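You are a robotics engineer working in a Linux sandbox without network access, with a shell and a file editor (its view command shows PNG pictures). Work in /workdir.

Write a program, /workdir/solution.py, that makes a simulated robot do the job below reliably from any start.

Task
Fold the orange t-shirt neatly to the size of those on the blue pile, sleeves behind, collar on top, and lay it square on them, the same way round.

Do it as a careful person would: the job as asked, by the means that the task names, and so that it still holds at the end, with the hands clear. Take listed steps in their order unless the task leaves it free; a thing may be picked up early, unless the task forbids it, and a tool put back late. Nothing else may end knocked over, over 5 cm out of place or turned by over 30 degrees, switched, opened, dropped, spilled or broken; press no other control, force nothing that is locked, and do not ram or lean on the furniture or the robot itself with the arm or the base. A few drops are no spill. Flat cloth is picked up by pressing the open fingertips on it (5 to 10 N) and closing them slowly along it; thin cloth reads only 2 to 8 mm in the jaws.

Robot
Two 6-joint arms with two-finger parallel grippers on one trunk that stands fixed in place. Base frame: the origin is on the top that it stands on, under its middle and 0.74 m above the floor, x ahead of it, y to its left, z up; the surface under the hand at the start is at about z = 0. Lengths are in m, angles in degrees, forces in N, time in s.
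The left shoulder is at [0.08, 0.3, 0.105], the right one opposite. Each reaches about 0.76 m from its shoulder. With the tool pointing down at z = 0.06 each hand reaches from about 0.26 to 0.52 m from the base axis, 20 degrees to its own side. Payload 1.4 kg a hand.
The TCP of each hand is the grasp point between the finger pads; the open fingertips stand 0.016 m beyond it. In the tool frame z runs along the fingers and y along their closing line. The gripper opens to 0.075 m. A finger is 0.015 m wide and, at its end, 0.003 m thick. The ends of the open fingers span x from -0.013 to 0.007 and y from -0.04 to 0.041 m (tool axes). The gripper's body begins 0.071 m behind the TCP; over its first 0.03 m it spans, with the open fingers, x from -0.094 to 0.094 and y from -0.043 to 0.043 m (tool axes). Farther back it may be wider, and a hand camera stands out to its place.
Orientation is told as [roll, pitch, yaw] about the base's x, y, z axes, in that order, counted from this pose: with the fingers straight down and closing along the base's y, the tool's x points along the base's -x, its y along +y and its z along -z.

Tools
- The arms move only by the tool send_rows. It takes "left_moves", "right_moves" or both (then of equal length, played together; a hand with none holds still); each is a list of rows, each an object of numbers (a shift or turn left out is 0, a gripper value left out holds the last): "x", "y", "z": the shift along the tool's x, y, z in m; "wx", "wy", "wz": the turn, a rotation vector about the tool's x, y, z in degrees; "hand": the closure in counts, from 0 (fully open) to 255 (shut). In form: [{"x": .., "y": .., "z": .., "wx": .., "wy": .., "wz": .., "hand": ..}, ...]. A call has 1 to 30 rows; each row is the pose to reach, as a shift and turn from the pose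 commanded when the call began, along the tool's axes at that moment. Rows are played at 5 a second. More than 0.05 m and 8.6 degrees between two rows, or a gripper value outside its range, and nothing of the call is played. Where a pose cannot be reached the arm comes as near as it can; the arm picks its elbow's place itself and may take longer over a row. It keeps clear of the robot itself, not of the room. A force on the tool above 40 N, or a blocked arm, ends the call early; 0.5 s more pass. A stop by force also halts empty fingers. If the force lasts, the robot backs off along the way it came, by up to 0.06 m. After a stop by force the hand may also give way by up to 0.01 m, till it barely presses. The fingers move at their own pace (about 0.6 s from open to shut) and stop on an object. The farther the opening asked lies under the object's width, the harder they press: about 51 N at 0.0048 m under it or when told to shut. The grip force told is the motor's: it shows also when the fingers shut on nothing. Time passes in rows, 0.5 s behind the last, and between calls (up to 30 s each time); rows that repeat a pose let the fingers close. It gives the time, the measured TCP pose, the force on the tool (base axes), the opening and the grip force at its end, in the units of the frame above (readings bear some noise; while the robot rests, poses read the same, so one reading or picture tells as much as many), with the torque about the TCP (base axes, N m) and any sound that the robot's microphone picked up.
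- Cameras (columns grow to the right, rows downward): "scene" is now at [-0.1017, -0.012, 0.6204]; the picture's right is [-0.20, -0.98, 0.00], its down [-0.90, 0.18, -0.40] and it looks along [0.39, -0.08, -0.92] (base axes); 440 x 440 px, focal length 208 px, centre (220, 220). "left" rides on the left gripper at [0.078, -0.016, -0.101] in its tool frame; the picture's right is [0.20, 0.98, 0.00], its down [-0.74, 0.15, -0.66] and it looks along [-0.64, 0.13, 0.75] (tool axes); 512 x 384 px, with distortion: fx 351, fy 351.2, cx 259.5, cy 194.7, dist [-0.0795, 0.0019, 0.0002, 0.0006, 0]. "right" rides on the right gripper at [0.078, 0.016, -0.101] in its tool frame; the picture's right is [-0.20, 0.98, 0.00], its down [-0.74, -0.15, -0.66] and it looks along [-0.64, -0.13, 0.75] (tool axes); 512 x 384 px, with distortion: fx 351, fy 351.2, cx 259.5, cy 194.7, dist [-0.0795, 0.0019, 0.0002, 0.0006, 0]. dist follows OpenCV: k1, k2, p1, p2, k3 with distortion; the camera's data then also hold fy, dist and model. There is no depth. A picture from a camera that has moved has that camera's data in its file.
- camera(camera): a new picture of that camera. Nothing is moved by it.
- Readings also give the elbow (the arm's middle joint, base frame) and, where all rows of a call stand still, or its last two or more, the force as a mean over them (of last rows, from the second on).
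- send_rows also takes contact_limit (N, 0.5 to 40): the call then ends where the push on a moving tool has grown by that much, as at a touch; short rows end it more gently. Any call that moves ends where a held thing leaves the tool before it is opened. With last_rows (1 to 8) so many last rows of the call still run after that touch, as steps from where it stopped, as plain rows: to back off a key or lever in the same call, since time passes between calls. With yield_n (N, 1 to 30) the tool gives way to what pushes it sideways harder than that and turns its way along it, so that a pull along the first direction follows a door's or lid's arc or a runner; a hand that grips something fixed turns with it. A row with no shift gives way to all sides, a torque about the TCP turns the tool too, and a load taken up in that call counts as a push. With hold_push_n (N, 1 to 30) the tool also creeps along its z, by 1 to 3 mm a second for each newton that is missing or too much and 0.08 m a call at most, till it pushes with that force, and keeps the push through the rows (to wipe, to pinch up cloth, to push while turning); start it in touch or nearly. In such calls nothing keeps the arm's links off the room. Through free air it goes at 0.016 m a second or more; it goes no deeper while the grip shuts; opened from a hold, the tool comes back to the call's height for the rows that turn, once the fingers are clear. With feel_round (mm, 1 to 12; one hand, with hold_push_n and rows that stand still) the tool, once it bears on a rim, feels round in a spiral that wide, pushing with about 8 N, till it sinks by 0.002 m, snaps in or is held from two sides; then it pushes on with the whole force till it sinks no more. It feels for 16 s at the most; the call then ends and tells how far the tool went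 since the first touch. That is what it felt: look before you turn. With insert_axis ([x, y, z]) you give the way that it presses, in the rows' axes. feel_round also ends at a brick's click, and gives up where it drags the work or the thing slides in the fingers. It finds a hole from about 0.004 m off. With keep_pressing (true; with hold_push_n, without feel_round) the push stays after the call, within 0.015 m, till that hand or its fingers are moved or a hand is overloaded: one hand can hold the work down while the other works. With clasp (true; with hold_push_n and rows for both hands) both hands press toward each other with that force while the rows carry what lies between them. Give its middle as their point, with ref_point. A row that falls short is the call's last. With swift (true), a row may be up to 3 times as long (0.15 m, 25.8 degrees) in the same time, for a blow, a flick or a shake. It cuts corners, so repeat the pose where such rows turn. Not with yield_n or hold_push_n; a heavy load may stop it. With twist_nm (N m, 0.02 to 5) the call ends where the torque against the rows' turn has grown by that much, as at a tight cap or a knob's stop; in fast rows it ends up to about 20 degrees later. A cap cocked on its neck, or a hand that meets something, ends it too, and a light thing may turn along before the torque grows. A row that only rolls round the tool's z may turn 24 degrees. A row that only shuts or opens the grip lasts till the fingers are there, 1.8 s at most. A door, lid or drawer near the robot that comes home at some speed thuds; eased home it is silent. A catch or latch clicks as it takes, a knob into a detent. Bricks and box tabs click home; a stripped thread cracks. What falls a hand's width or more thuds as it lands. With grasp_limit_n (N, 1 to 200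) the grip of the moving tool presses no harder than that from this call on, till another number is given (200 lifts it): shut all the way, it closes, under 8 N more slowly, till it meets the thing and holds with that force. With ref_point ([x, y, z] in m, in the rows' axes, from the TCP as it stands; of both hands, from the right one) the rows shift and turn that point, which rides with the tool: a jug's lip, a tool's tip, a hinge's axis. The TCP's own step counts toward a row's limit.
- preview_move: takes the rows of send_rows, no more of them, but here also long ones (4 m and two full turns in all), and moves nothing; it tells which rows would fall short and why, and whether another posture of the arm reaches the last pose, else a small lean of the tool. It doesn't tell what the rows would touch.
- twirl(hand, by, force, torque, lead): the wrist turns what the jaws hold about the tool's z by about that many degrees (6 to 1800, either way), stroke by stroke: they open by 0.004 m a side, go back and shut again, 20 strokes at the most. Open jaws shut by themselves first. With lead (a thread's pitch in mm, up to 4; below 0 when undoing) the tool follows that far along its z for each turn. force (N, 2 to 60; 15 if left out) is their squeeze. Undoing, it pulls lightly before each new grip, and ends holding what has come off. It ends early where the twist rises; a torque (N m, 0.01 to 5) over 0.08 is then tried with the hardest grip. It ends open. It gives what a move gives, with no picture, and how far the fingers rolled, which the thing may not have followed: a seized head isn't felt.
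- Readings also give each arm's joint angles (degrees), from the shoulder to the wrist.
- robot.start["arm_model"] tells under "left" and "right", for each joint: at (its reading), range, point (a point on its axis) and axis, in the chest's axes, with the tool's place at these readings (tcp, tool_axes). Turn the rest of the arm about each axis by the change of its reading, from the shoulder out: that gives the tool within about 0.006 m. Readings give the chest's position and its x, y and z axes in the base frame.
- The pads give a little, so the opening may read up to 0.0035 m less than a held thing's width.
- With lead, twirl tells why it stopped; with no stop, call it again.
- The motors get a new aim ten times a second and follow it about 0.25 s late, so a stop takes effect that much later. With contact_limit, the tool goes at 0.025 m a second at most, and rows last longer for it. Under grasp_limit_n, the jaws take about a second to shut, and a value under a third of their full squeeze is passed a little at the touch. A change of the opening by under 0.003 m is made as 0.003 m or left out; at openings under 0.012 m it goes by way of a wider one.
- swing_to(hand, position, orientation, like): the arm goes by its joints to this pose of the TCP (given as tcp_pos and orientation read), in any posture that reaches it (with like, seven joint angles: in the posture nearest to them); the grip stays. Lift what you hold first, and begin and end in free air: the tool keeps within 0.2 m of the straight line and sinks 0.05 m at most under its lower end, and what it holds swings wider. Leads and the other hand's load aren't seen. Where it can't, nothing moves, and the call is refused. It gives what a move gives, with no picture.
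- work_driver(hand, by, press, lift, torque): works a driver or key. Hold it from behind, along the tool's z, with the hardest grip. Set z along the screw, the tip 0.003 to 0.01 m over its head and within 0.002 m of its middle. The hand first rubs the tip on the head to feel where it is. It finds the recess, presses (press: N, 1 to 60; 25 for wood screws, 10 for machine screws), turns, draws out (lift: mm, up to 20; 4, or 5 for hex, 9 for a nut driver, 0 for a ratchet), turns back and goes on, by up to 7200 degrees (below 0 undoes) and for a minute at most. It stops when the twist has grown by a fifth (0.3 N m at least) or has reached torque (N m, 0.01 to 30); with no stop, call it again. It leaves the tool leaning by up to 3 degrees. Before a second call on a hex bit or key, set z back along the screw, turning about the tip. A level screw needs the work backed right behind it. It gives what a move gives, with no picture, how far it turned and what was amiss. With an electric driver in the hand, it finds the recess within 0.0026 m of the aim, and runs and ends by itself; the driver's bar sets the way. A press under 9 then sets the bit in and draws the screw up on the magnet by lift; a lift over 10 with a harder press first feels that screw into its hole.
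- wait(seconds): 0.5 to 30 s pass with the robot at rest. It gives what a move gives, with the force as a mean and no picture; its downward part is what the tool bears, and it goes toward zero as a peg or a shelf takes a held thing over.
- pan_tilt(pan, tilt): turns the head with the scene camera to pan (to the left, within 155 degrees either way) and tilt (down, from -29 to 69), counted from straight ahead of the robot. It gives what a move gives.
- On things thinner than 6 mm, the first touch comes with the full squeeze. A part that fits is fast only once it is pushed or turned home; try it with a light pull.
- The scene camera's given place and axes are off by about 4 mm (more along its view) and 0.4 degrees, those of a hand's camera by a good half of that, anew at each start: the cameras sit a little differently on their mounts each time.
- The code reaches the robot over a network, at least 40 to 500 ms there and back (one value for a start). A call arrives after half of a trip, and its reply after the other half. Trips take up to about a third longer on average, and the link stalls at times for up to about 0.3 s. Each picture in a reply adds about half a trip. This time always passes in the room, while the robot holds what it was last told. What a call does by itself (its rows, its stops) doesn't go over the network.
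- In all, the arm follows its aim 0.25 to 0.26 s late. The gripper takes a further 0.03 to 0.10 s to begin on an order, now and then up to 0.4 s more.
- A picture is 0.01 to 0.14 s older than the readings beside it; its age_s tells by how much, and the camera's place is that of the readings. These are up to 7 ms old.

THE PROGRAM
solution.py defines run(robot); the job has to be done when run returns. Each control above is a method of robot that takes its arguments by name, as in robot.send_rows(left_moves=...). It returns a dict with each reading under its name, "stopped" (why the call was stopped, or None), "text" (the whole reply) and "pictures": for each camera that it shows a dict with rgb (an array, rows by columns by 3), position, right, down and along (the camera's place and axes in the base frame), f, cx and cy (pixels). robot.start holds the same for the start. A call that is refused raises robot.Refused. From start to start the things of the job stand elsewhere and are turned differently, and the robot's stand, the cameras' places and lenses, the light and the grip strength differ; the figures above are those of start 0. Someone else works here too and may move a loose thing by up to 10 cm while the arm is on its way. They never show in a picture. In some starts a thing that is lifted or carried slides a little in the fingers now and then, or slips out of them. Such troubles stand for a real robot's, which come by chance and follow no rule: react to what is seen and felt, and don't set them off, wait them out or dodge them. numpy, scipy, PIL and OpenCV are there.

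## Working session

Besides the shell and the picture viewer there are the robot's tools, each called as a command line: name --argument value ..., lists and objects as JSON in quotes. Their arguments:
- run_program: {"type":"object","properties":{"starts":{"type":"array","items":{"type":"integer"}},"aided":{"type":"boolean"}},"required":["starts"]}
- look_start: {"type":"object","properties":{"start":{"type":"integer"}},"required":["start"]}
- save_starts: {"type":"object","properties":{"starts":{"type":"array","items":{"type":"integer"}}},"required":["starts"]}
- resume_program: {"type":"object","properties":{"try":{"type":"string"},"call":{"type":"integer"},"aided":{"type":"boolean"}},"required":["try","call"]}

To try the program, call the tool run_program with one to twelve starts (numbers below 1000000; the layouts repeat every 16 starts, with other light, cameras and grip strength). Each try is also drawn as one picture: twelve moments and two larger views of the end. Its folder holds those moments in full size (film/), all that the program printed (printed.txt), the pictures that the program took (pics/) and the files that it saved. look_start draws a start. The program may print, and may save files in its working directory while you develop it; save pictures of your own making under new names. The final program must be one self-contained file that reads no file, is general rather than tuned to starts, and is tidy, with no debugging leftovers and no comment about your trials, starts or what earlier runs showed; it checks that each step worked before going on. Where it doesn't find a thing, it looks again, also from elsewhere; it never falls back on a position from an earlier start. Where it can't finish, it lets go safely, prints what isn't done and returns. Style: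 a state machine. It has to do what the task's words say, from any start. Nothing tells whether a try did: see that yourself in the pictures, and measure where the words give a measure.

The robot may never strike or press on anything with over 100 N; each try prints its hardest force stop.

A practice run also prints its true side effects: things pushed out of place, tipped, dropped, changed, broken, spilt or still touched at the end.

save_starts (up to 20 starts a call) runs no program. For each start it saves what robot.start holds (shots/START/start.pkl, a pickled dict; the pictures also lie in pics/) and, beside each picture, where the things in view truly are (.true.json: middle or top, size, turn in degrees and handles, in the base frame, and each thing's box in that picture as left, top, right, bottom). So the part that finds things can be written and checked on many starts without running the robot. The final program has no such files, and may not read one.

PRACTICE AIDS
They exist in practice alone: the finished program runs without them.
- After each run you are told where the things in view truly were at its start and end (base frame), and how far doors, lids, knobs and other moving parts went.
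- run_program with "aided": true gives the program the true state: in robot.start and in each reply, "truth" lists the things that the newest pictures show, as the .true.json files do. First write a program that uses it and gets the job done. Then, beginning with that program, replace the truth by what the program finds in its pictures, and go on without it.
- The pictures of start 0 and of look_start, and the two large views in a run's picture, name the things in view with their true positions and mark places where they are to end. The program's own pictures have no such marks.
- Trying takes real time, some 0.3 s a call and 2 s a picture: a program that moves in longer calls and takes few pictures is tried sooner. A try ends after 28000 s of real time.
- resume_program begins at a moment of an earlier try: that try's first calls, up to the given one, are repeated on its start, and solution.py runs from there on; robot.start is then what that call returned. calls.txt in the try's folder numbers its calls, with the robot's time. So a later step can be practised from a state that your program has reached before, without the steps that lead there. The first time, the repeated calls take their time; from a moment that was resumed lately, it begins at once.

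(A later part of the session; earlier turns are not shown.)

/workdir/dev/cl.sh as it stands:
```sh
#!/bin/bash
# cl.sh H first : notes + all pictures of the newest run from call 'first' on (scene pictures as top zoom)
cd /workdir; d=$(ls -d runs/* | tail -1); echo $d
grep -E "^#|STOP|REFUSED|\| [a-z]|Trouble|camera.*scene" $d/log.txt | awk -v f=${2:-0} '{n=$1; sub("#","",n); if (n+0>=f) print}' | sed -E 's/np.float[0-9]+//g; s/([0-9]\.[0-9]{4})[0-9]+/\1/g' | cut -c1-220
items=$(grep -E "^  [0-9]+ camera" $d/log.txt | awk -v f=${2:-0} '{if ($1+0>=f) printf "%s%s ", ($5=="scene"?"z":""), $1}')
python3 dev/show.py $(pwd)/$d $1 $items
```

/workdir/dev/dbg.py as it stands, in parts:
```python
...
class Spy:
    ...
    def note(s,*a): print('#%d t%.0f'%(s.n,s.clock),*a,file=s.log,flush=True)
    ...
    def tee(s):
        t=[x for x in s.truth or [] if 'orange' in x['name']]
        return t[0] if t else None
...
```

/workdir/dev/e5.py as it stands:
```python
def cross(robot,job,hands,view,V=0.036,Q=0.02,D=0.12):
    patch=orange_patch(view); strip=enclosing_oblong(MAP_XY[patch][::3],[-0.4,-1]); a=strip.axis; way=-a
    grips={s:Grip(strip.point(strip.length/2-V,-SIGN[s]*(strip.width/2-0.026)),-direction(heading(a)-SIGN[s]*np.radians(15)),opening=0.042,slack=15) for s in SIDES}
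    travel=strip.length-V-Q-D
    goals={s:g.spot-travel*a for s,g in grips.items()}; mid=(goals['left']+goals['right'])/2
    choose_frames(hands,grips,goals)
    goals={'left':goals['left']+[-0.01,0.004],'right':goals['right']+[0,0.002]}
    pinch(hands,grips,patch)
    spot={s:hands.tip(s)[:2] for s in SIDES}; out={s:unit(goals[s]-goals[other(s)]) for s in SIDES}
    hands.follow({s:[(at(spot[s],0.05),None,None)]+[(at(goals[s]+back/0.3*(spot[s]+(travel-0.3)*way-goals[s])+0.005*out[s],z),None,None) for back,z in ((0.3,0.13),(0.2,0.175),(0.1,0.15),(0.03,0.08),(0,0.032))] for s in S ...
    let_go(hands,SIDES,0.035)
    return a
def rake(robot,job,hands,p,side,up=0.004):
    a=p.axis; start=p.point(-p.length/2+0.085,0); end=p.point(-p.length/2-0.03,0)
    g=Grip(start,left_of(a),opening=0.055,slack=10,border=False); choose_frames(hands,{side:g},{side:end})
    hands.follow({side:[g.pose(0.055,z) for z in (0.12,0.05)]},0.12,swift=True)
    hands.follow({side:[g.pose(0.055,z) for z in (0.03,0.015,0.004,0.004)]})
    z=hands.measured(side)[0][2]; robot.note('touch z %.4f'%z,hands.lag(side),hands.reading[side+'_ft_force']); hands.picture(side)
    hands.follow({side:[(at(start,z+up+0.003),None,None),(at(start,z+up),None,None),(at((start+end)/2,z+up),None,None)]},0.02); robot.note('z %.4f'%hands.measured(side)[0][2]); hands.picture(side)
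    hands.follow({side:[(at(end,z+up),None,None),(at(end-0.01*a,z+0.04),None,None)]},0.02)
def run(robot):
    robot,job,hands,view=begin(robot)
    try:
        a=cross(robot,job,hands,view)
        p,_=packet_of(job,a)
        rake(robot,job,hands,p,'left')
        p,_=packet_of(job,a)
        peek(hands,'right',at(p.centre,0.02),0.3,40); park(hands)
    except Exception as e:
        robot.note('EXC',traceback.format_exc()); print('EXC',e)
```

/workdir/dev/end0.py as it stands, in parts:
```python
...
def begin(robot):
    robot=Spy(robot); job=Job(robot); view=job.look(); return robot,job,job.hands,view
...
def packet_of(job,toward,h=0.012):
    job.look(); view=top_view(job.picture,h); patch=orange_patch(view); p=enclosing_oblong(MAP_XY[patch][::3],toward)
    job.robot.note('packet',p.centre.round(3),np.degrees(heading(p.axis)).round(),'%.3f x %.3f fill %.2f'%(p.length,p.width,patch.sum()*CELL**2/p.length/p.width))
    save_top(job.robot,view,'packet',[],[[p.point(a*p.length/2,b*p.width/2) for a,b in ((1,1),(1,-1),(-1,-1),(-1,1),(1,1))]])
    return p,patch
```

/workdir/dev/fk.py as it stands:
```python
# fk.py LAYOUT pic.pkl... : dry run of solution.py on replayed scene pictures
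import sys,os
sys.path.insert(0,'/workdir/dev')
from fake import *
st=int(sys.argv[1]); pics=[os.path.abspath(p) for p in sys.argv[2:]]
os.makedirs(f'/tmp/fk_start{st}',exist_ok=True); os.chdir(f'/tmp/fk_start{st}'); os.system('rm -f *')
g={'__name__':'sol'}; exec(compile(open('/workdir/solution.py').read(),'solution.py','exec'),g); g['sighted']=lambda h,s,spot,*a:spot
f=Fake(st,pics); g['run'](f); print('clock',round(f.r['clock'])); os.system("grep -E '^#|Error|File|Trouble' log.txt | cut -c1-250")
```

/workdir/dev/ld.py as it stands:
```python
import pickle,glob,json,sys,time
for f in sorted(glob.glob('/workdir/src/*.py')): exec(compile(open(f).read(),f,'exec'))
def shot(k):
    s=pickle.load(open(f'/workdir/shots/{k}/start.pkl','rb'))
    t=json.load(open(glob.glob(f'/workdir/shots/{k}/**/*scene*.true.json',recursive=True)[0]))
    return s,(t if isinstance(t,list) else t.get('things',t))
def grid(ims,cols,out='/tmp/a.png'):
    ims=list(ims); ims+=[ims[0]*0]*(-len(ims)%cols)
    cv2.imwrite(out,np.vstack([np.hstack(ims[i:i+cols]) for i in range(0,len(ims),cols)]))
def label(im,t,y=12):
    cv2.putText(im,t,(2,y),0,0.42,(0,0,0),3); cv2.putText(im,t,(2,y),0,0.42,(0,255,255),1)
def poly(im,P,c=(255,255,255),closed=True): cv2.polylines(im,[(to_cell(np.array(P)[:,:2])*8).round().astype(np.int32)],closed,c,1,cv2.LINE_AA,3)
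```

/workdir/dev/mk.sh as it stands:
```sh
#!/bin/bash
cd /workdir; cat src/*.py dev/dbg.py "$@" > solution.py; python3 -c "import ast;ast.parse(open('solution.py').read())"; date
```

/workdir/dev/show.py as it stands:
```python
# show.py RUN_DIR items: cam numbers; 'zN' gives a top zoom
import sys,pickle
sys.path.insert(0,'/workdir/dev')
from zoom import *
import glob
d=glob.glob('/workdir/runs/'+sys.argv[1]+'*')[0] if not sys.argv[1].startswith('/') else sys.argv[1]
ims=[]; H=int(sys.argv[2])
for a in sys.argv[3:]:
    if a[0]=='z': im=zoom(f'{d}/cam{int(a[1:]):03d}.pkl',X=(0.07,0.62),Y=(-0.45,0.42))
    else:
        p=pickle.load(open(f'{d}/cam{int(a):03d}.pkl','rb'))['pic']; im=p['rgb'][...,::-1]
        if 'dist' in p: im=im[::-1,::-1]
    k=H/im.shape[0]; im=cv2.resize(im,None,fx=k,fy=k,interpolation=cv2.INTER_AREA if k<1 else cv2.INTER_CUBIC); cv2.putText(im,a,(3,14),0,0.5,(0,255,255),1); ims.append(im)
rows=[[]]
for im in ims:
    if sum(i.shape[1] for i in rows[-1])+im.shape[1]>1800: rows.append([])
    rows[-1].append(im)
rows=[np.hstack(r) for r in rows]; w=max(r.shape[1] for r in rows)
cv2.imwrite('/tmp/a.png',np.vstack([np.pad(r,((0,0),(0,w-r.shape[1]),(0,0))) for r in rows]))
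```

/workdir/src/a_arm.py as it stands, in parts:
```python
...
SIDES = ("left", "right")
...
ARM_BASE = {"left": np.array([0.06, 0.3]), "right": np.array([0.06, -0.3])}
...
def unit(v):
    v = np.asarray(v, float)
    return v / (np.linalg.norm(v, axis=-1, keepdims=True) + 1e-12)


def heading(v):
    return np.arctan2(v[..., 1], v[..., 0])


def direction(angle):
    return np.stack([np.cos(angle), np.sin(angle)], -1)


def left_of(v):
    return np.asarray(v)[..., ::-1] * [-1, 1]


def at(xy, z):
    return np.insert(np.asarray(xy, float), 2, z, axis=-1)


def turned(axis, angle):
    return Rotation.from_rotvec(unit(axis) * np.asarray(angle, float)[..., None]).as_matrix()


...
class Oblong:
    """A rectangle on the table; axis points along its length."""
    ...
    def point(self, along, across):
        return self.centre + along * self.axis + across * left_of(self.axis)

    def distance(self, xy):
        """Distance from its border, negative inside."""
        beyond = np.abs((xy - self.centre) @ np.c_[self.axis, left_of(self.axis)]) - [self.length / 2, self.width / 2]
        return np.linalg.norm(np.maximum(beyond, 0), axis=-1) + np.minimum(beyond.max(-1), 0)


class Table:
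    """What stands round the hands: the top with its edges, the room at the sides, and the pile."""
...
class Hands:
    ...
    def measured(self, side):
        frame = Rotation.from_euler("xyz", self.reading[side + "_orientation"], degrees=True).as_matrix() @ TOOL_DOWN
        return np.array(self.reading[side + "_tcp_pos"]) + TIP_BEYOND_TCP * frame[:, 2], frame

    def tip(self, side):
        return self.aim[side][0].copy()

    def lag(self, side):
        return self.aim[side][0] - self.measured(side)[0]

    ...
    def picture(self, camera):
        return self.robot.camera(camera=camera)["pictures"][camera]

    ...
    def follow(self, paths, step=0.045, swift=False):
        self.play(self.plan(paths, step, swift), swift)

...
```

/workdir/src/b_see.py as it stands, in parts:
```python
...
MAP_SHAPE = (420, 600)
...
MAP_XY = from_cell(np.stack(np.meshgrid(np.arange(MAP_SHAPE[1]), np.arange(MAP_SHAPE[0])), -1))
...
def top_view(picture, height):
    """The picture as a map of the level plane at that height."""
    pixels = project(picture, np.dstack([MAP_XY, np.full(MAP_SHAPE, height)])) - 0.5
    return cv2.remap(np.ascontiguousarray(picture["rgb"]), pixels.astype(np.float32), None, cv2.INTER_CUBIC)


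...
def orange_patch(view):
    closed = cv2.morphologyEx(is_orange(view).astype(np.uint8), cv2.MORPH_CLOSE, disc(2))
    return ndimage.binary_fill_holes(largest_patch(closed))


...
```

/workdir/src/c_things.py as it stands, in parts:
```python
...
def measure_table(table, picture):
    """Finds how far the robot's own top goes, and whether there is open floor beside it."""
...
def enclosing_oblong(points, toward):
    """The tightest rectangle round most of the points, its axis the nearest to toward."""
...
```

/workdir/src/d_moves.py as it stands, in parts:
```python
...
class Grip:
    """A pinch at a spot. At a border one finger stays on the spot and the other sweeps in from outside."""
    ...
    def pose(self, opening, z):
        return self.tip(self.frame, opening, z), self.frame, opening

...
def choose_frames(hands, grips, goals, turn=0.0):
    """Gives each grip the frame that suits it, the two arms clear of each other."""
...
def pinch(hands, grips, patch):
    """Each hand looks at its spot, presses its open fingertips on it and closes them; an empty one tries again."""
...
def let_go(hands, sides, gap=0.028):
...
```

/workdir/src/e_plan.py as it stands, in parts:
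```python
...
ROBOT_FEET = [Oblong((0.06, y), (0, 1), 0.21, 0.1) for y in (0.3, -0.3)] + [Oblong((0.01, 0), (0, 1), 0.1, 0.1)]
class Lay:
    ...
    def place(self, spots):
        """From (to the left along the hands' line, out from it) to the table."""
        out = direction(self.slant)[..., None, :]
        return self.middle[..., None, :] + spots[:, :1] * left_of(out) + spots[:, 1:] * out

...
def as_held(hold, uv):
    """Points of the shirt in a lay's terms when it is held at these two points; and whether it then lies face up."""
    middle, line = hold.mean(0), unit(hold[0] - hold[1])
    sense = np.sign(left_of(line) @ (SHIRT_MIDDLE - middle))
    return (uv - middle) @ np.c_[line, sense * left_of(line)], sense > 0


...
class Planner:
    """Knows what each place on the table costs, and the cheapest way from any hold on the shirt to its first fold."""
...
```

View /tmp/a.png

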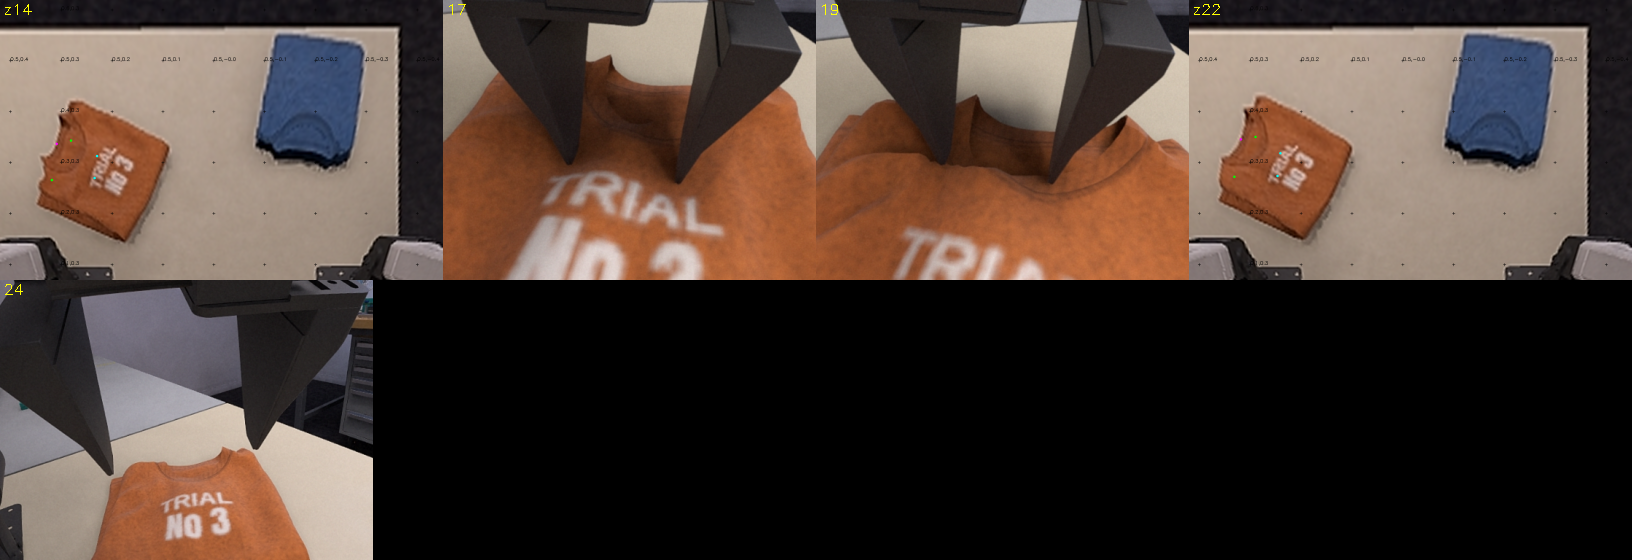

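```bash
cd /workdir && python3 - <<'EOF'
import pickle
for n in (4,14,22):
    t=pickle.load(open(f'/workdir/runs/077_start33/cam{n:03d}.pkl','rb'))['truth']
    for x in t:
        if 'orange' in x['name'] or n==4: print(n,x)
EOF
python3 - <<'EOF'
p='/workdir/dev/e5.py'; s=open(p).read()
s=s.replace("    let_go(hands,SIDES,0.035)\n","    hands.follow({s:[(hands.tip(s)+[0,0,z],None,0.06) for z in (0,0,0.02,0.06)] for s in SIDES}) if FLOP else let_go(hands,SIDES,0.035)\n").replace("def cross(robot,job,hands,view,V=0.036","FLOP=True\ndef cross(robot,job,hands,view,V=0.045").replace("rake(robot,job,hands,p,'left')","rake(robot,job,hands,p,'left',0.008)")
open(p,'w').write(s)
EOF
dev/mk.sh dev/end0.py dev/e5.py
```

```text
4 {'name': 'orange t-shirt', 'centre': [0.261, 0.18, 0.007], 'corners': [[0.451, 0.339, 0.013], [0.275, 0.427, 0.01], [0.096, 0.059, 0.015], [0.254, -0.026, 0.011]], 'top_z': 0.038, 'own_corners': [[0.32, 0.398, 0.018], [0.399, 0.355, 0.011], [0.193, 0.119, 0.019], [0.231, 0.066, 0.01]], 'lies_open': 0.57, 'neck': [0.182, -0.002, 0.002]}
4 {'name': 'folded blue t-shirt', 'centre': [0.404, -0.183, 0.031], 'size': [0.189, 0.229, 0.021], 'yaw': 81.0, 'tilt': 0, 'foot_top_z': [0.021, 0.042]}
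4 {'name': 'folded blue t-shirt', 'centre': [0.394, -0.181, 0.01], 'size': [0.189, 0.229, 0.021], 'yaw': 78.0, 'tilt': 0, 'foot_top_z': [-0.002, 0.022]}
14 {'name': 'orange t-shirt', 'centre': [0.275, 0.212, 0.012], 'corners': [[0.399, 0.269, 0.026], [0.216, 0.346, 0.007], [0.14, 0.171, 0.017], [0.318, 0.085, 0.02]], 'top_z': 0.034, 'own_corners': [[0.266, 0.318, 0.009], [0.344, 0.28, 0.011], [0.27, 0.234, 0.005], [0.313, 0.229, 0.022]], 'lies_open': 0.3, 'neck': [0.337, 0.308, 0.005]}
22 {'name': 'orange t-shirt', 'centre': [0.28, 0.225, 0.011], 'corners': [[0.413, 0.274, 0.021], [0.223, 0.36, 0.007], [0.144, 0.194, 0.011], [0.315, 0.096, 0.023]], 'top_z': 0.034, 'own_corners': [[0.272, 0.331, 0.008], [0.351, 0.289, 0.01], [0.274, 0.246, 0.005], [0.319, 0.24, 0.015]], 'lies_open': 0.31, 'neck': [0.346, 0.318, 0.003]}
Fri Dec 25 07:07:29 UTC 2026
```

resume_program --try "068_start33" --call 106 --aided true

```text
start 33: the program ran to its end; ended at 223 s after 25 calls; force stops 0; side effects: none; picture: runs/078_start33/film.png
truly, at the start (base frame, m): orange t-shirt middle [0.357, 0.169, 0.028], its own corners (two of the hem, then the upper outer ends) [[0.418, 0.147, 0.002], [0.396, 0.236, 0.002], [0.367, 0.265, 0.001], [0.395, 0.084, 0.001]], the middle of its top edge [0.258, 0.197, 0.002], 20% lying open; folded blue t-shirt middle [0.404, -0.183, 0.031], turned 81.0 degrees; folded blue t-shirt middle [0.394, -0.181, 0.01], turned 78.0 degrees
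truly, at the end (base frame, m): orange t-shirt middle [0.285, 0.22, 0.011], its own corners (two of the hem, then the upper outer ends) [[0.269, 0.307, 0.007], [0.346, 0.268, 0.01], [0.276, 0.241, 0.005], [0.328, 0.255, 0.02]], the middle of its top edge [0.354, 0.326, 0.002], 31% lying open; folded blue t-shirt middle [0.404, -0.183, 0.031], turned 81.0 degrees; folded blue t-shirt middle [0.394, -0.181, 0.01], turned 78.0 degrees
```

```bash
cd /workdir && dev/cl.sh 250 11
```

```text
runs/078_start33
  14 camera t210.0 w68 scene oc [[0.269, 0.306, 0.009], [0.346, 0.268, 0.01], [0.276, 0.24, 0.005], [0.327, 0.251, 0.021]] neck [0.3, 0.221, 0.033] open 0.26 top 0.059
#14 t210 packet [0.281 0.212] -116.0 0.192 x 0.212 fill 0.98
#16 t214 touch z 0.0091 [-0.0008 -0.0004 -0.0051] [-0.1, 0.8, 4.0]
#18 t215 z 0.0175
  22 camera t218.9 w102 scene oc [[0.269, 0.307, 0.007], [0.346, 0.268, 0.01], [0.276, 0.241, 0.005], [0.328, 0.255, 0.02]] neck [0.354, 0.326, 0.002] open 0.31 top 0.033
#22 t219 packet [0.289 0.229] -115.0 0.227 x 0.212 fill 0.98
```

View /tmp/a.png

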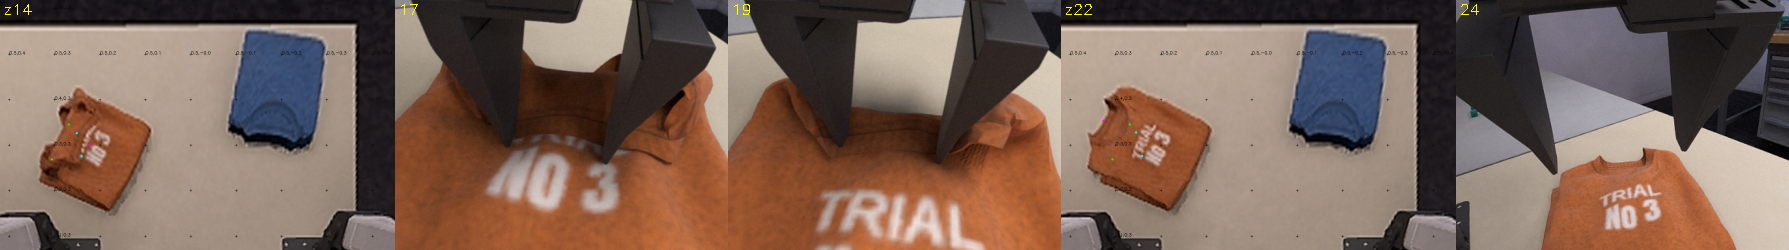

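```bash
cd /workdir && cat > dev/tow.py <<'EOF'
TOW_BITE, TOW_BAR = 0.04, 0.16
def tow_path(table, side, packet, goal):
    """Poses of the tail point (xy, heading) that bring the packet to the goal, closed end first, and their cost."""
    start, end = (body.point(body.length / 2 - TOW_BITE - TOW_BAR, 0) for body in (packet, goal))
    lead, trail, first, last = (values.reshape(-1, 1) for values in np.meshgrid(
        np.linspace(0.04, 0.34, 6), np.linspace(0.04, 0.34, 6), np.radians(np.arange(-90, 91, 30)), np.radians(np.arange(-110, 111, 10))))
    out, into, t = heading(packet.axis) + first, heading(goal.axis) + last, np.linspace(0, 1, 21)[:, None]
    knots = [start, start + lead[..., None] * direction(out), end - trail[..., None] * direction(into), end]
    tails = (1 - t) ** 3 * knots[0] + 3 * t * (1 - t) ** 2 * knots[1] + 3 * t ** 2 * (1 - t) * knots[2] + t ** 3 * knots[3]
    ways = heading((1 - t) ** 2 * (knots[1] - knots[0]) + 2 * t * (1 - t) * (knots[2] - knots[1]) + t ** 2 * (knots[3] - knots[2]))
    pivot = np.linspace(0, 1, 6)[1:]
    angles = np.unwrap(np.concatenate([out - first * pivot[::-1], ways, into - last * pivot], 1))
    tails = np.pad(tails, ((0, 0), (5, 5), (0, 0)), mode="edge")
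    ahead, aside = direction(angles), left_of(direction(angles))
    hand = tails + TOW_BAR * ahead
    reach = np.linalg.norm(hand - ARM_BASE[side], axis=-1)
    costs = 30 * np.maximum(0, 0.19 - reach).max(1) + 15 * np.maximum(0, reach - 0.47).max(1) + 30 * np.maximum(0, 0.13 - hand[..., 0]).max(1)
    turns = np.abs(np.diff(angles))
    costs += 0.25 * turns.sum(1) + 0.3 * last[:, 0] ** 2 + 0.1 * first[:, 0] ** 2 + (turns[:, 5:-5] ** 2).sum(1)
    for sign in (-1, 1):
        edge = (hand + sign * packet.width / 2 * aside)[..., None, :] + np.linspace(TOW_BITE, TOW_BITE - packet.length, 4)[:, None] * ahead[..., None, :]
        costs += 20 * np.maximum(0, 0.01 - np.min([foot.distance(edge) for foot in ROBOT_FEET], 0)).max((1, 2))
        inside = np.minimum.reduce([table.far - edge[..., 0], table.edge["left"] - edge[..., 1], table.edge["right"] + edge[..., 1]])
        gaps = table.pile.distance(edge)
        costs += 10 * (np.maximum(0, -inside) * (gaps > 0.03)).max((1, 2))
        costs += 20 * np.maximum(0, np.minimum(np.minimum.accumulate(gaps[..., 0], 1), 0.01) - np.maximum(gaps[..., 1:].min(-1), -0.01)).max(1) 
    best = costs.argmin()
    return tails[best], angles[best], costs[best], np.degrees([first[best, 0], last[best, 0]])
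EOF
cat > dev/t_tow.py <<'EOF'
exec(open('/workdir/dev/ld.py').read()); exec(open('/workdir/dev/tow.py').read())
def setup(k):
    s,t=shot(k); b=[x for x in t if 'blue' in x['name']][0]; T=Table(); measure_table(T,s['pictures']['scene']) 
    T.pile=Oblong(b['centre'][:2],direction(np.radians(b['yaw']+90)),0.229,0.189); return T,s
def rect(o): return [o.point(a*o.length/2,b*o.width/2) for a,b in ((1,1),(1,-1),(-1,-1),(-1,1))]
if __name__=='__main__':
    ims=[]
    for k in range(16):
        T,s=setup(k); P=Planner(T); sh=as_held(P.fold_hold,np.array([[0,0],[0,0.425]]))[0]; neck,hem=P.fold_lay.place(sh); a=unit(neck-hem)
        packet=Oblong(hem+(0.1+0.1)*a,a,0.225,0.195); goal=Oblong(T.pile.centre,-T.pile.axis,0.225,0.195)
        t0=time.time(); R=[tow_path(T,s_,packet,goal)+(s_,) for s_ in SIDES]; tails,ang,c,sw,side=min(R,key=lambda r:r[2])
        im=np.full(MAP_SHAPE+(3,),90,np.uint8); poly(im,[[0,T.edge['left']],[T.far,T.edge['left']],[T.far,-T.edge['right']],[0,-T.edge['right']]],(0,0,0))
        for f in ROBOT_FEET: poly(im,rect(f),(0,0,0))
        poly(im,rect(Oblong((neck+hem)/2,a,0.425,0.18)),(0,200,0))
        for i in range(0,31,5): poly(im,rect(Oblong(tails[i]+(TOW_BAR+TOW_BITE-0.1125)*direction(ang[i]),direction(ang[i]),0.225,0.195)),(0,120,255))
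        poly(im,rect(T.pile),(255,100,0)); poly(im,tails+TOW_BAR*direction(ang),(255,255,255),False); poly(im,tails,(0,255,255),False)
        im=cv2.resize(im[40:420,40:560],(440,322),interpolation=cv2.INTER_AREA); label(im,'%d %s c%.2f sw %s'%(k,side,c,sw.round())); ims.append(im)
    grid(ims,4)
EOF
time python3 dev/t_tow.py
```

```text
real	1m38.248s
user	1m29.282s
sys	0m9.118s
```

View /tmp/a.png

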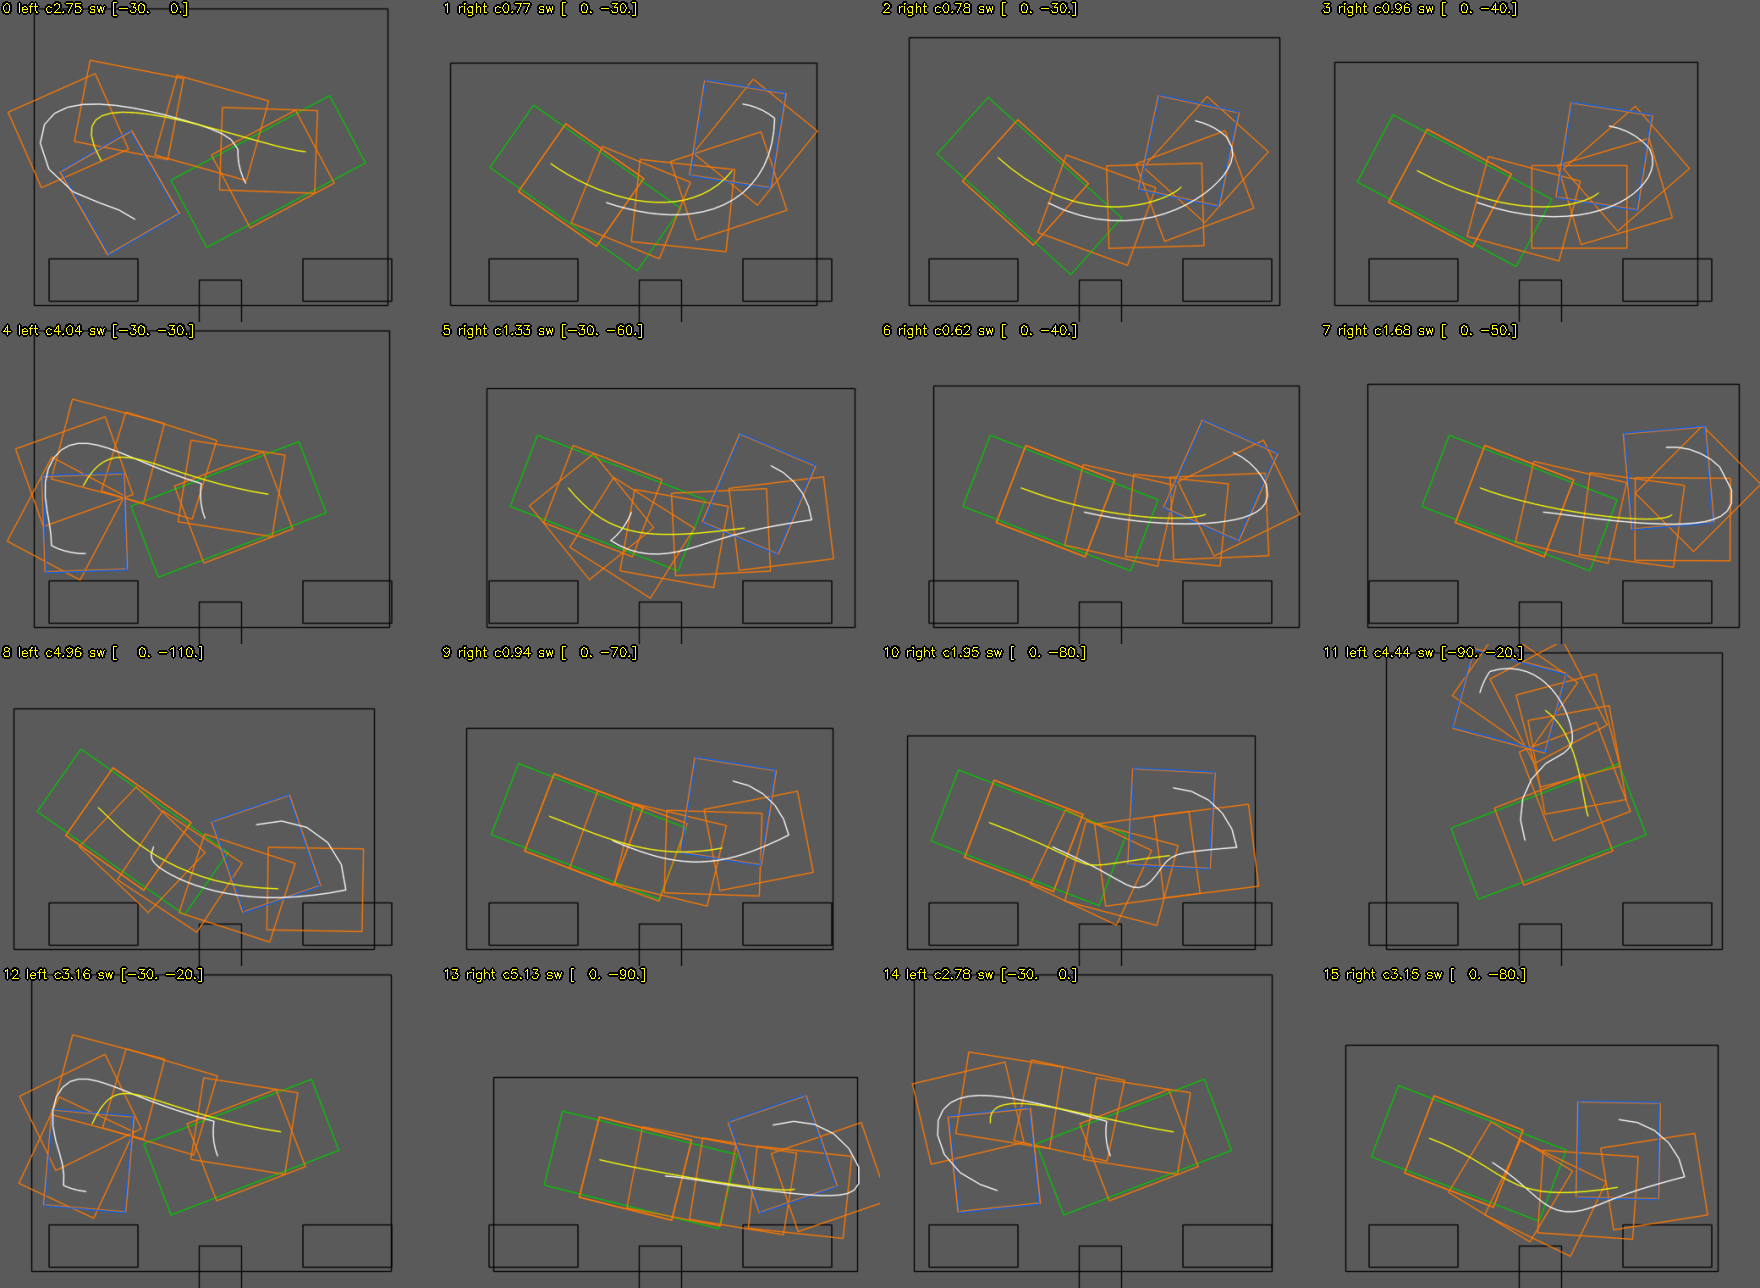

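```bash
cd /workdir && cat > dev/e6.py <<'EOF'
def true_pose(robot):
    t=robot.tee(); c=np.array(t['corners'])[:,:2]; n=np.array(t['neck'])[:2]; h=np.array(t['own_corners'])[:2,:2].mean(0); m=c.mean(0)
    e=[c[1]-c[0]+c[2]-c[3],c[2]-c[1]+c[3]-c[0]]; e=max(e+[-e[0],-e[1]],key=lambda v:unit(v)@(m-n)); w=abs((c[2]-c[0])@left_of(unit(e)))
    b=[x for x in robot.truth if 'blue' in x['name']]
    robot.note('TRUE mid',m.round(3),'head %.0f'%np.degrees(heading(e)),'size %.3f x %.3f'%(np.linalg.norm(e)/2,w),'neck',n,'hem',h.round(3),'top',t['top_z'],[(x['centre'][:2],x['yaw']) for x in b])
    return m,heading(e),n
def press_move(robot,hands,side,centre,line,shift,turn,floor,depth=0.005):
    g=Grip(centre,line,opening=0.075,slack=90,border=False,floor=floor); choose_frames(hands,{side:g},{side:centre+shift},turn)
    hands.follow({side:[g.pose(0.075,z) for z in (0.12,0.05)]},0.12,swift=True)
    hands.follow({side:[g.pose(0.075,z) for z in (0.03,0.015,0.002,0.002)]})
    z=hands.measured(side)[0][2]; robot.note('touch z %.4f'%z,hands.lag(side).round(4),hands.reading[side+'_ft_force'])
    hands.follow({side:[(at(centre+t*shift,z-depth),turned([0,0,1],t*turn)@g.frame,None) for t in (0,0.33,0.67,1,1)]},0.015)
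    robot.note('end',hands.lag(side).round(4),hands.reading[side+'_ft_force'])
    hands.follow({side:[(hands.tip(side)+[0,0,0.05],None,None)]})
def run(robot):
    robot,job,hands,view=begin(robot)
    try:
        pile=job.table.pile; side='right'
        view=top_view(job.picture,0.018); patch=orange_patch(view); p=enclosing_oblong(MAP_XY[patch][::3],[-0.4,-1]); a=p.axis
        if robot.tee(): true_pose(robot)
        robot.note('seen',p.centre.round(3),np.degrees(heading(a)),p.length,p.width)
        goal=Oblong(pile.centre,-pile.axis,p.length,p.width)
        tails,ang,c,sw=tow_path(job.table,side,p,goal); robot.note('plan',c,sw); H=tails+TOW_BAR*direction(ang)
        grips={side:Grip(p.point(p.length/2-TOW_BITE,0),-a,opening=0.055,slack=10)}
        choose_frames(hands,grips,{side:H[-1]},ang[-1]-ang[0]); pinch(hands,grips,patch); F=grips[side].frame
        front=np.stack([H+0.04*direction(ang)+k*0.1*left_of(direction(ang)) for k in (-1,0,1)],1)
        gap=np.minimum.accumulate(pile.distance(front).min(1)); Z=np.interp(gap,(-0.07,-0.02,0.04,0.1),(0.075,0.1,0.1,0.04))
        for i in range(5,len(H),4):
            hands.follow({side:[(at(H[k],Z[k]),turned([0,0,1],ang[k]-ang[0])@F,None) for k in range(i,min(i+4,len(H)))]},0.03); k=min(i+3,len(H)-1)
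            hands.picture('scene'); robot.note('hand',H[k].round(3),'z %.3f'%Z[k],'tail',tails[k].round(3),'ang %.0f'%np.degrees(ang[k])); true_pose(robot)
        hands.follow({side:[(at(H[-1],0.06),None,None)]}); let_go(hands,[side],0.035)
        packet_of(job,goal.axis,0.06); m,h,n=true_pose(robot)
        press_move(robot,hands,side,m,left_of(goal.axis),pile.centre-m,heading(goal.axis)-h+np.radians(20),0.042)
        packet_of(job,goal.axis,0.06); m,h,n=true_pose(robot)
        press_move(robot,hands,side,m,left_of(goal.axis),-0.04*goal.axis,0.,0.042)
        packet_of(job,goal.axis,0.06); m,h,n=true_pose(robot)
    except Exception as e:
        robot.note('EXC',traceback.format_exc()); print('EXC',e)
EOF
dev/mk.sh dev/end0.py dev/tow.py dev/e6.py; python3 dev/fk.py 1 runs/078_start33/cam022.pkl | grep -v TRUE | tail -22
```

```text
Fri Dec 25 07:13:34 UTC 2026
#4 t1 pile [ 0.406 -0.183] 171.0 0.21075872079155966 0.1833884929599306 0.5720000000000001 {'left': np.float64(0.5), 'right': np.float64(0.366)} {'left': np.float64(0.49), 'right': np.float64(0.45599999999999996)}
#4 t1 seen [0.286 0.227] -115.80140948635182 0.2243991938641446 0.20985282931846355
#4 t1 plan 1.0926251514766387 [  0. -20.]
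#7 t6 touch {'right': ([0.0, 0.0, -0.0], 1.1)}
#8 t8 held {'right': 0.003}
#10 t11 hand [0.217 0.029] z 0.100 tail [0.271 0.18 ] ang -110
#12 t13 hand [ 0.214 -0.111] z 0.100 tail [0.236 0.048] ang -98
#14 t14 hand [ 0.264 -0.207] z 0.086 tail [ 0.236 -0.05 ] ang -80
#16 t16 hand [ 0.351 -0.251] z 0.086 tail [ 0.263 -0.118] ang -56
#18 t17 hand [ 0.44 -0.25] z 0.086 tail [ 0.307 -0.161] ang -34
#20 t19 hand [ 0.473 -0.216] z 0.086 tail [ 0.32  -0.169] ang -17
#22 t20 hand [ 0.478 -0.194] z 0.086 tail [ 0.32  -0.169] ang -9
#26 t24 packet [0.26  0.211] -25.0 0.195 x 0.209 fill 0.99
#28 t28 touch z 0.0440 [-0. -0.  0.] [-0.2, 0.8, 1.1]
#30 t36 end [-0. -0.  0.] [-0.2, 0.8, 1.1]
#33 t39 packet [0.26  0.211] -25.0 0.195 x 0.209 fill 0.99
#35 t42 touch z 0.0440 [-0. -0.  0.] [-0.2, 0.8, 1.1]
#36 t44 end [ 0. -0.  0.] [-0.2, 0.8, 1.1]
#39 t47 packet [0.26  0.211] -25.0 0.195 x 0.209 fill 0.99
clock 47
```

resume_program --try "078_start33" --call 128 --aided true

```text
start 33: the program ran to its end; ended at 268 s after 39 calls; force stops 0; side effects: none; picture: runs/079_start33/film.png
truly, at the start (base frame, m): orange t-shirt middle [0.357, 0.169, 0.028], its own corners (two of the hem, then the upper outer ends) [[0.418, 0.147, 0.002], [0.396, 0.236, 0.002], [0.367, 0.265, 0.001], [0.395, 0.084, 0.001]], the middle of its top edge [0.258, 0.197, 0.002], 20% lying open; folded blue t-shirt middle [0.404, -0.183, 0.031], turned 81.0 degrees; folded blue t-shirt middle [0.394, -0.181, 0.01], turned 78.0 degrees
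truly, at the end (base frame, m): orange t-shirt middle [0.407, -0.196, 0.054], its own corners (two of the hem, then the upper outer ends) [[0.338, -0.254, 0.049], [0.34, -0.165, 0.05], [0.396, -0.214, 0.047], [0.354, -0.174, 0.061]], the middle of its top edge [0.285, -0.173, 0.044], 29% lying open; folded blue t-shirt middle [0.402, -0.183, 0.031], turned 81.0 degrees; folded blue t-shirt middle [0.391, -0.18, 0.01], turned 77.0 degrees
```

```bash
cd /workdir && sed -i 's/|camera.\*scene//' dev/cl.sh; dev/cl.sh 250 4
```

```text
runs/079_start33
#4 t222 pile [ 0.406 -0.183] 171.0 0.2115 0.1832 0.5720 {'left': (0.5), 'right': (0.366)} {'left': (0.49), 'right': (0.4559)}
#4 t222 TRUE mid [0.283 0.228] head -115 size 0.212 x 0.186 neck [0.354 0.326] hem [0.308 0.288] top 0.033 [([0.404, -0.183], 81.0), ([0.394, -0.181], 78.0)]
#4 t222 seen [0.285 0.226] -115.3014 0.2246 0.2098
#4 t222 plan 1.0800 [  0. -20.]
#7 t230 shift right [ 0.006 -0.004] fit 0.79 lag [ 0.0023 -0.0015 -0.0005] tilt 4
#8 t232 touch {'right': ([0.0008, -0.0018, -0.0111], 5.2)}
#9 t235 held {'right': 0.0042}
#11 t237 hand [0.217 0.029] z 0.100 tail [0.27  0.179] ang -109
#11 t237 TRUE mid [0.23  0.084] head -113 size 0.181 x 0.171 neck [0.29  0.174] hem [0.246 0.13 ] top 0.128 [([0.404, -0.183], 81.0), ([0.394, -0.181], 78.0)]
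#13 t239 hand [ 0.215 -0.112] z 0.100 tail [0.237 0.047] ang -98
#13 t239 TRUE mid [ 0.22  -0.056] head -103 size 0.181 x 0.169 neck [0.264 0.043] hem [ 0.228 -0.01 ] top 0.131 [([0.404, -0.183], 81.0), ([0.394, -0.181], 78.0)]
#15 t241 hand [ 0.265 -0.208] z 0.087 tail [ 0.237 -0.05 ] ang -80
#15 t241 TRUE mid [ 0.24  -0.147] head -70 size 0.190 x 0.170 neck [ 0.221 -0.034] hem [ 0.22  -0.098] top 0.118 [([0.404, -0.183], 81.0), ([0.394, -0.181], 78.0)]
#17 t242 hand [ 0.351 -0.251] z 0.086 tail [ 0.263 -0.118] ang -56
#17 t242 TRUE mid [ 0.294 -0.203] head -42 size 0.191 x 0.169 neck [ 0.228 -0.112] hem [ 0.248 -0.169] top 0.117 [([0.405, -0.184], 82.0), ([0.394, -0.181], 78.0)]
#19 t244 hand [ 0.44 -0.25] z 0.086 tail [ 0.307 -0.162] ang -34
#19 t244 TRUE mid [ 0.37  -0.219] head -24 size 0.199 x 0.171 neck [ 0.282 -0.157] hem [ 0.306 -0.204] top 0.116 [([0.405, -0.184], 82.0), ([0.394, -0.181], 78.0)]
#21 t246 hand [ 0.473 -0.216] z 0.086 tail [ 0.32 -0.17] ang -17
#21 t246 TRUE mid [ 0.398 -0.21 ] head -9 size 0.195 x 0.177 neck [ 0.288 -0.172] hem [ 0.336 -0.214] top 0.12 [([0.405, -0.184], 82.0), ([0.394, -0.181], 78.0)]
#23 t248 hand [ 0.478 -0.195] z 0.086 tail [ 0.32 -0.17] ang -9
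#23 t248 TRUE mid [ 0.404 -0.199] head -0 size 0.195 x 0.178 neck [ 0.291 -0.177] hem [ 0.344 -0.213] top 0.12 [([0.405, -0.184], 82.0), ([0.394, -0.181], 78.0)]
#27 t252 packet [ 0.408 -0.194] -1.0 0.246 x 0.192 fill 0.98
#27 t252 TRUE mid [ 0.409 -0.196] head 1 size 0.205 x 0.177 neck [ 0.291 -0.177] hem [ 0.344 -0.212] top 0.092 [([0.405, -0.184], 82.0), ([0.394, -0.181], 78.0)]
#29 t256 touch z 0.0497 [-0.0014  0.0003 -0.0057] [2.2, 0.7, 3.4]
#30 t257 end [ 0.0006  0.006  -0.0063] [0.3, -1.6, 3.0]
#33 t260 packet [ 0.408 -0.193] -0.0 0.247 x 0.192 fill 0.98
#33 t260 TRUE mid [ 0.409 -0.196] head 1 size 0.206 x 0.177 neck [ 0.291 -0.177] hem [ 0.345 -0.212] top 0.093 [([0.405, -0.184], 82.0), ([0.394, -0.181], 78.0)]
#35 t264 touch z 0.0497 [-0.0012  0.0004 -0.0057] [1.2, 0.5, 3.7]
#36 t265 end [-0.0139 -0.0007 -0.0047] [3.5, 0.4, 3.6]
#39 t268 packet [ 0.401 -0.19 ] -3.0 0.248 x 0.193 fill 0.98
#39 t268 TRUE mid [ 0.402 -0.196] head -2 size 0.208 x 0.177 neck [ 0.285 -0.173] hem [ 0.339 -0.21 ] top 0.093 [([0.402, -0.183], 81.0), ([0.391, -0.18], 77.0)]
```

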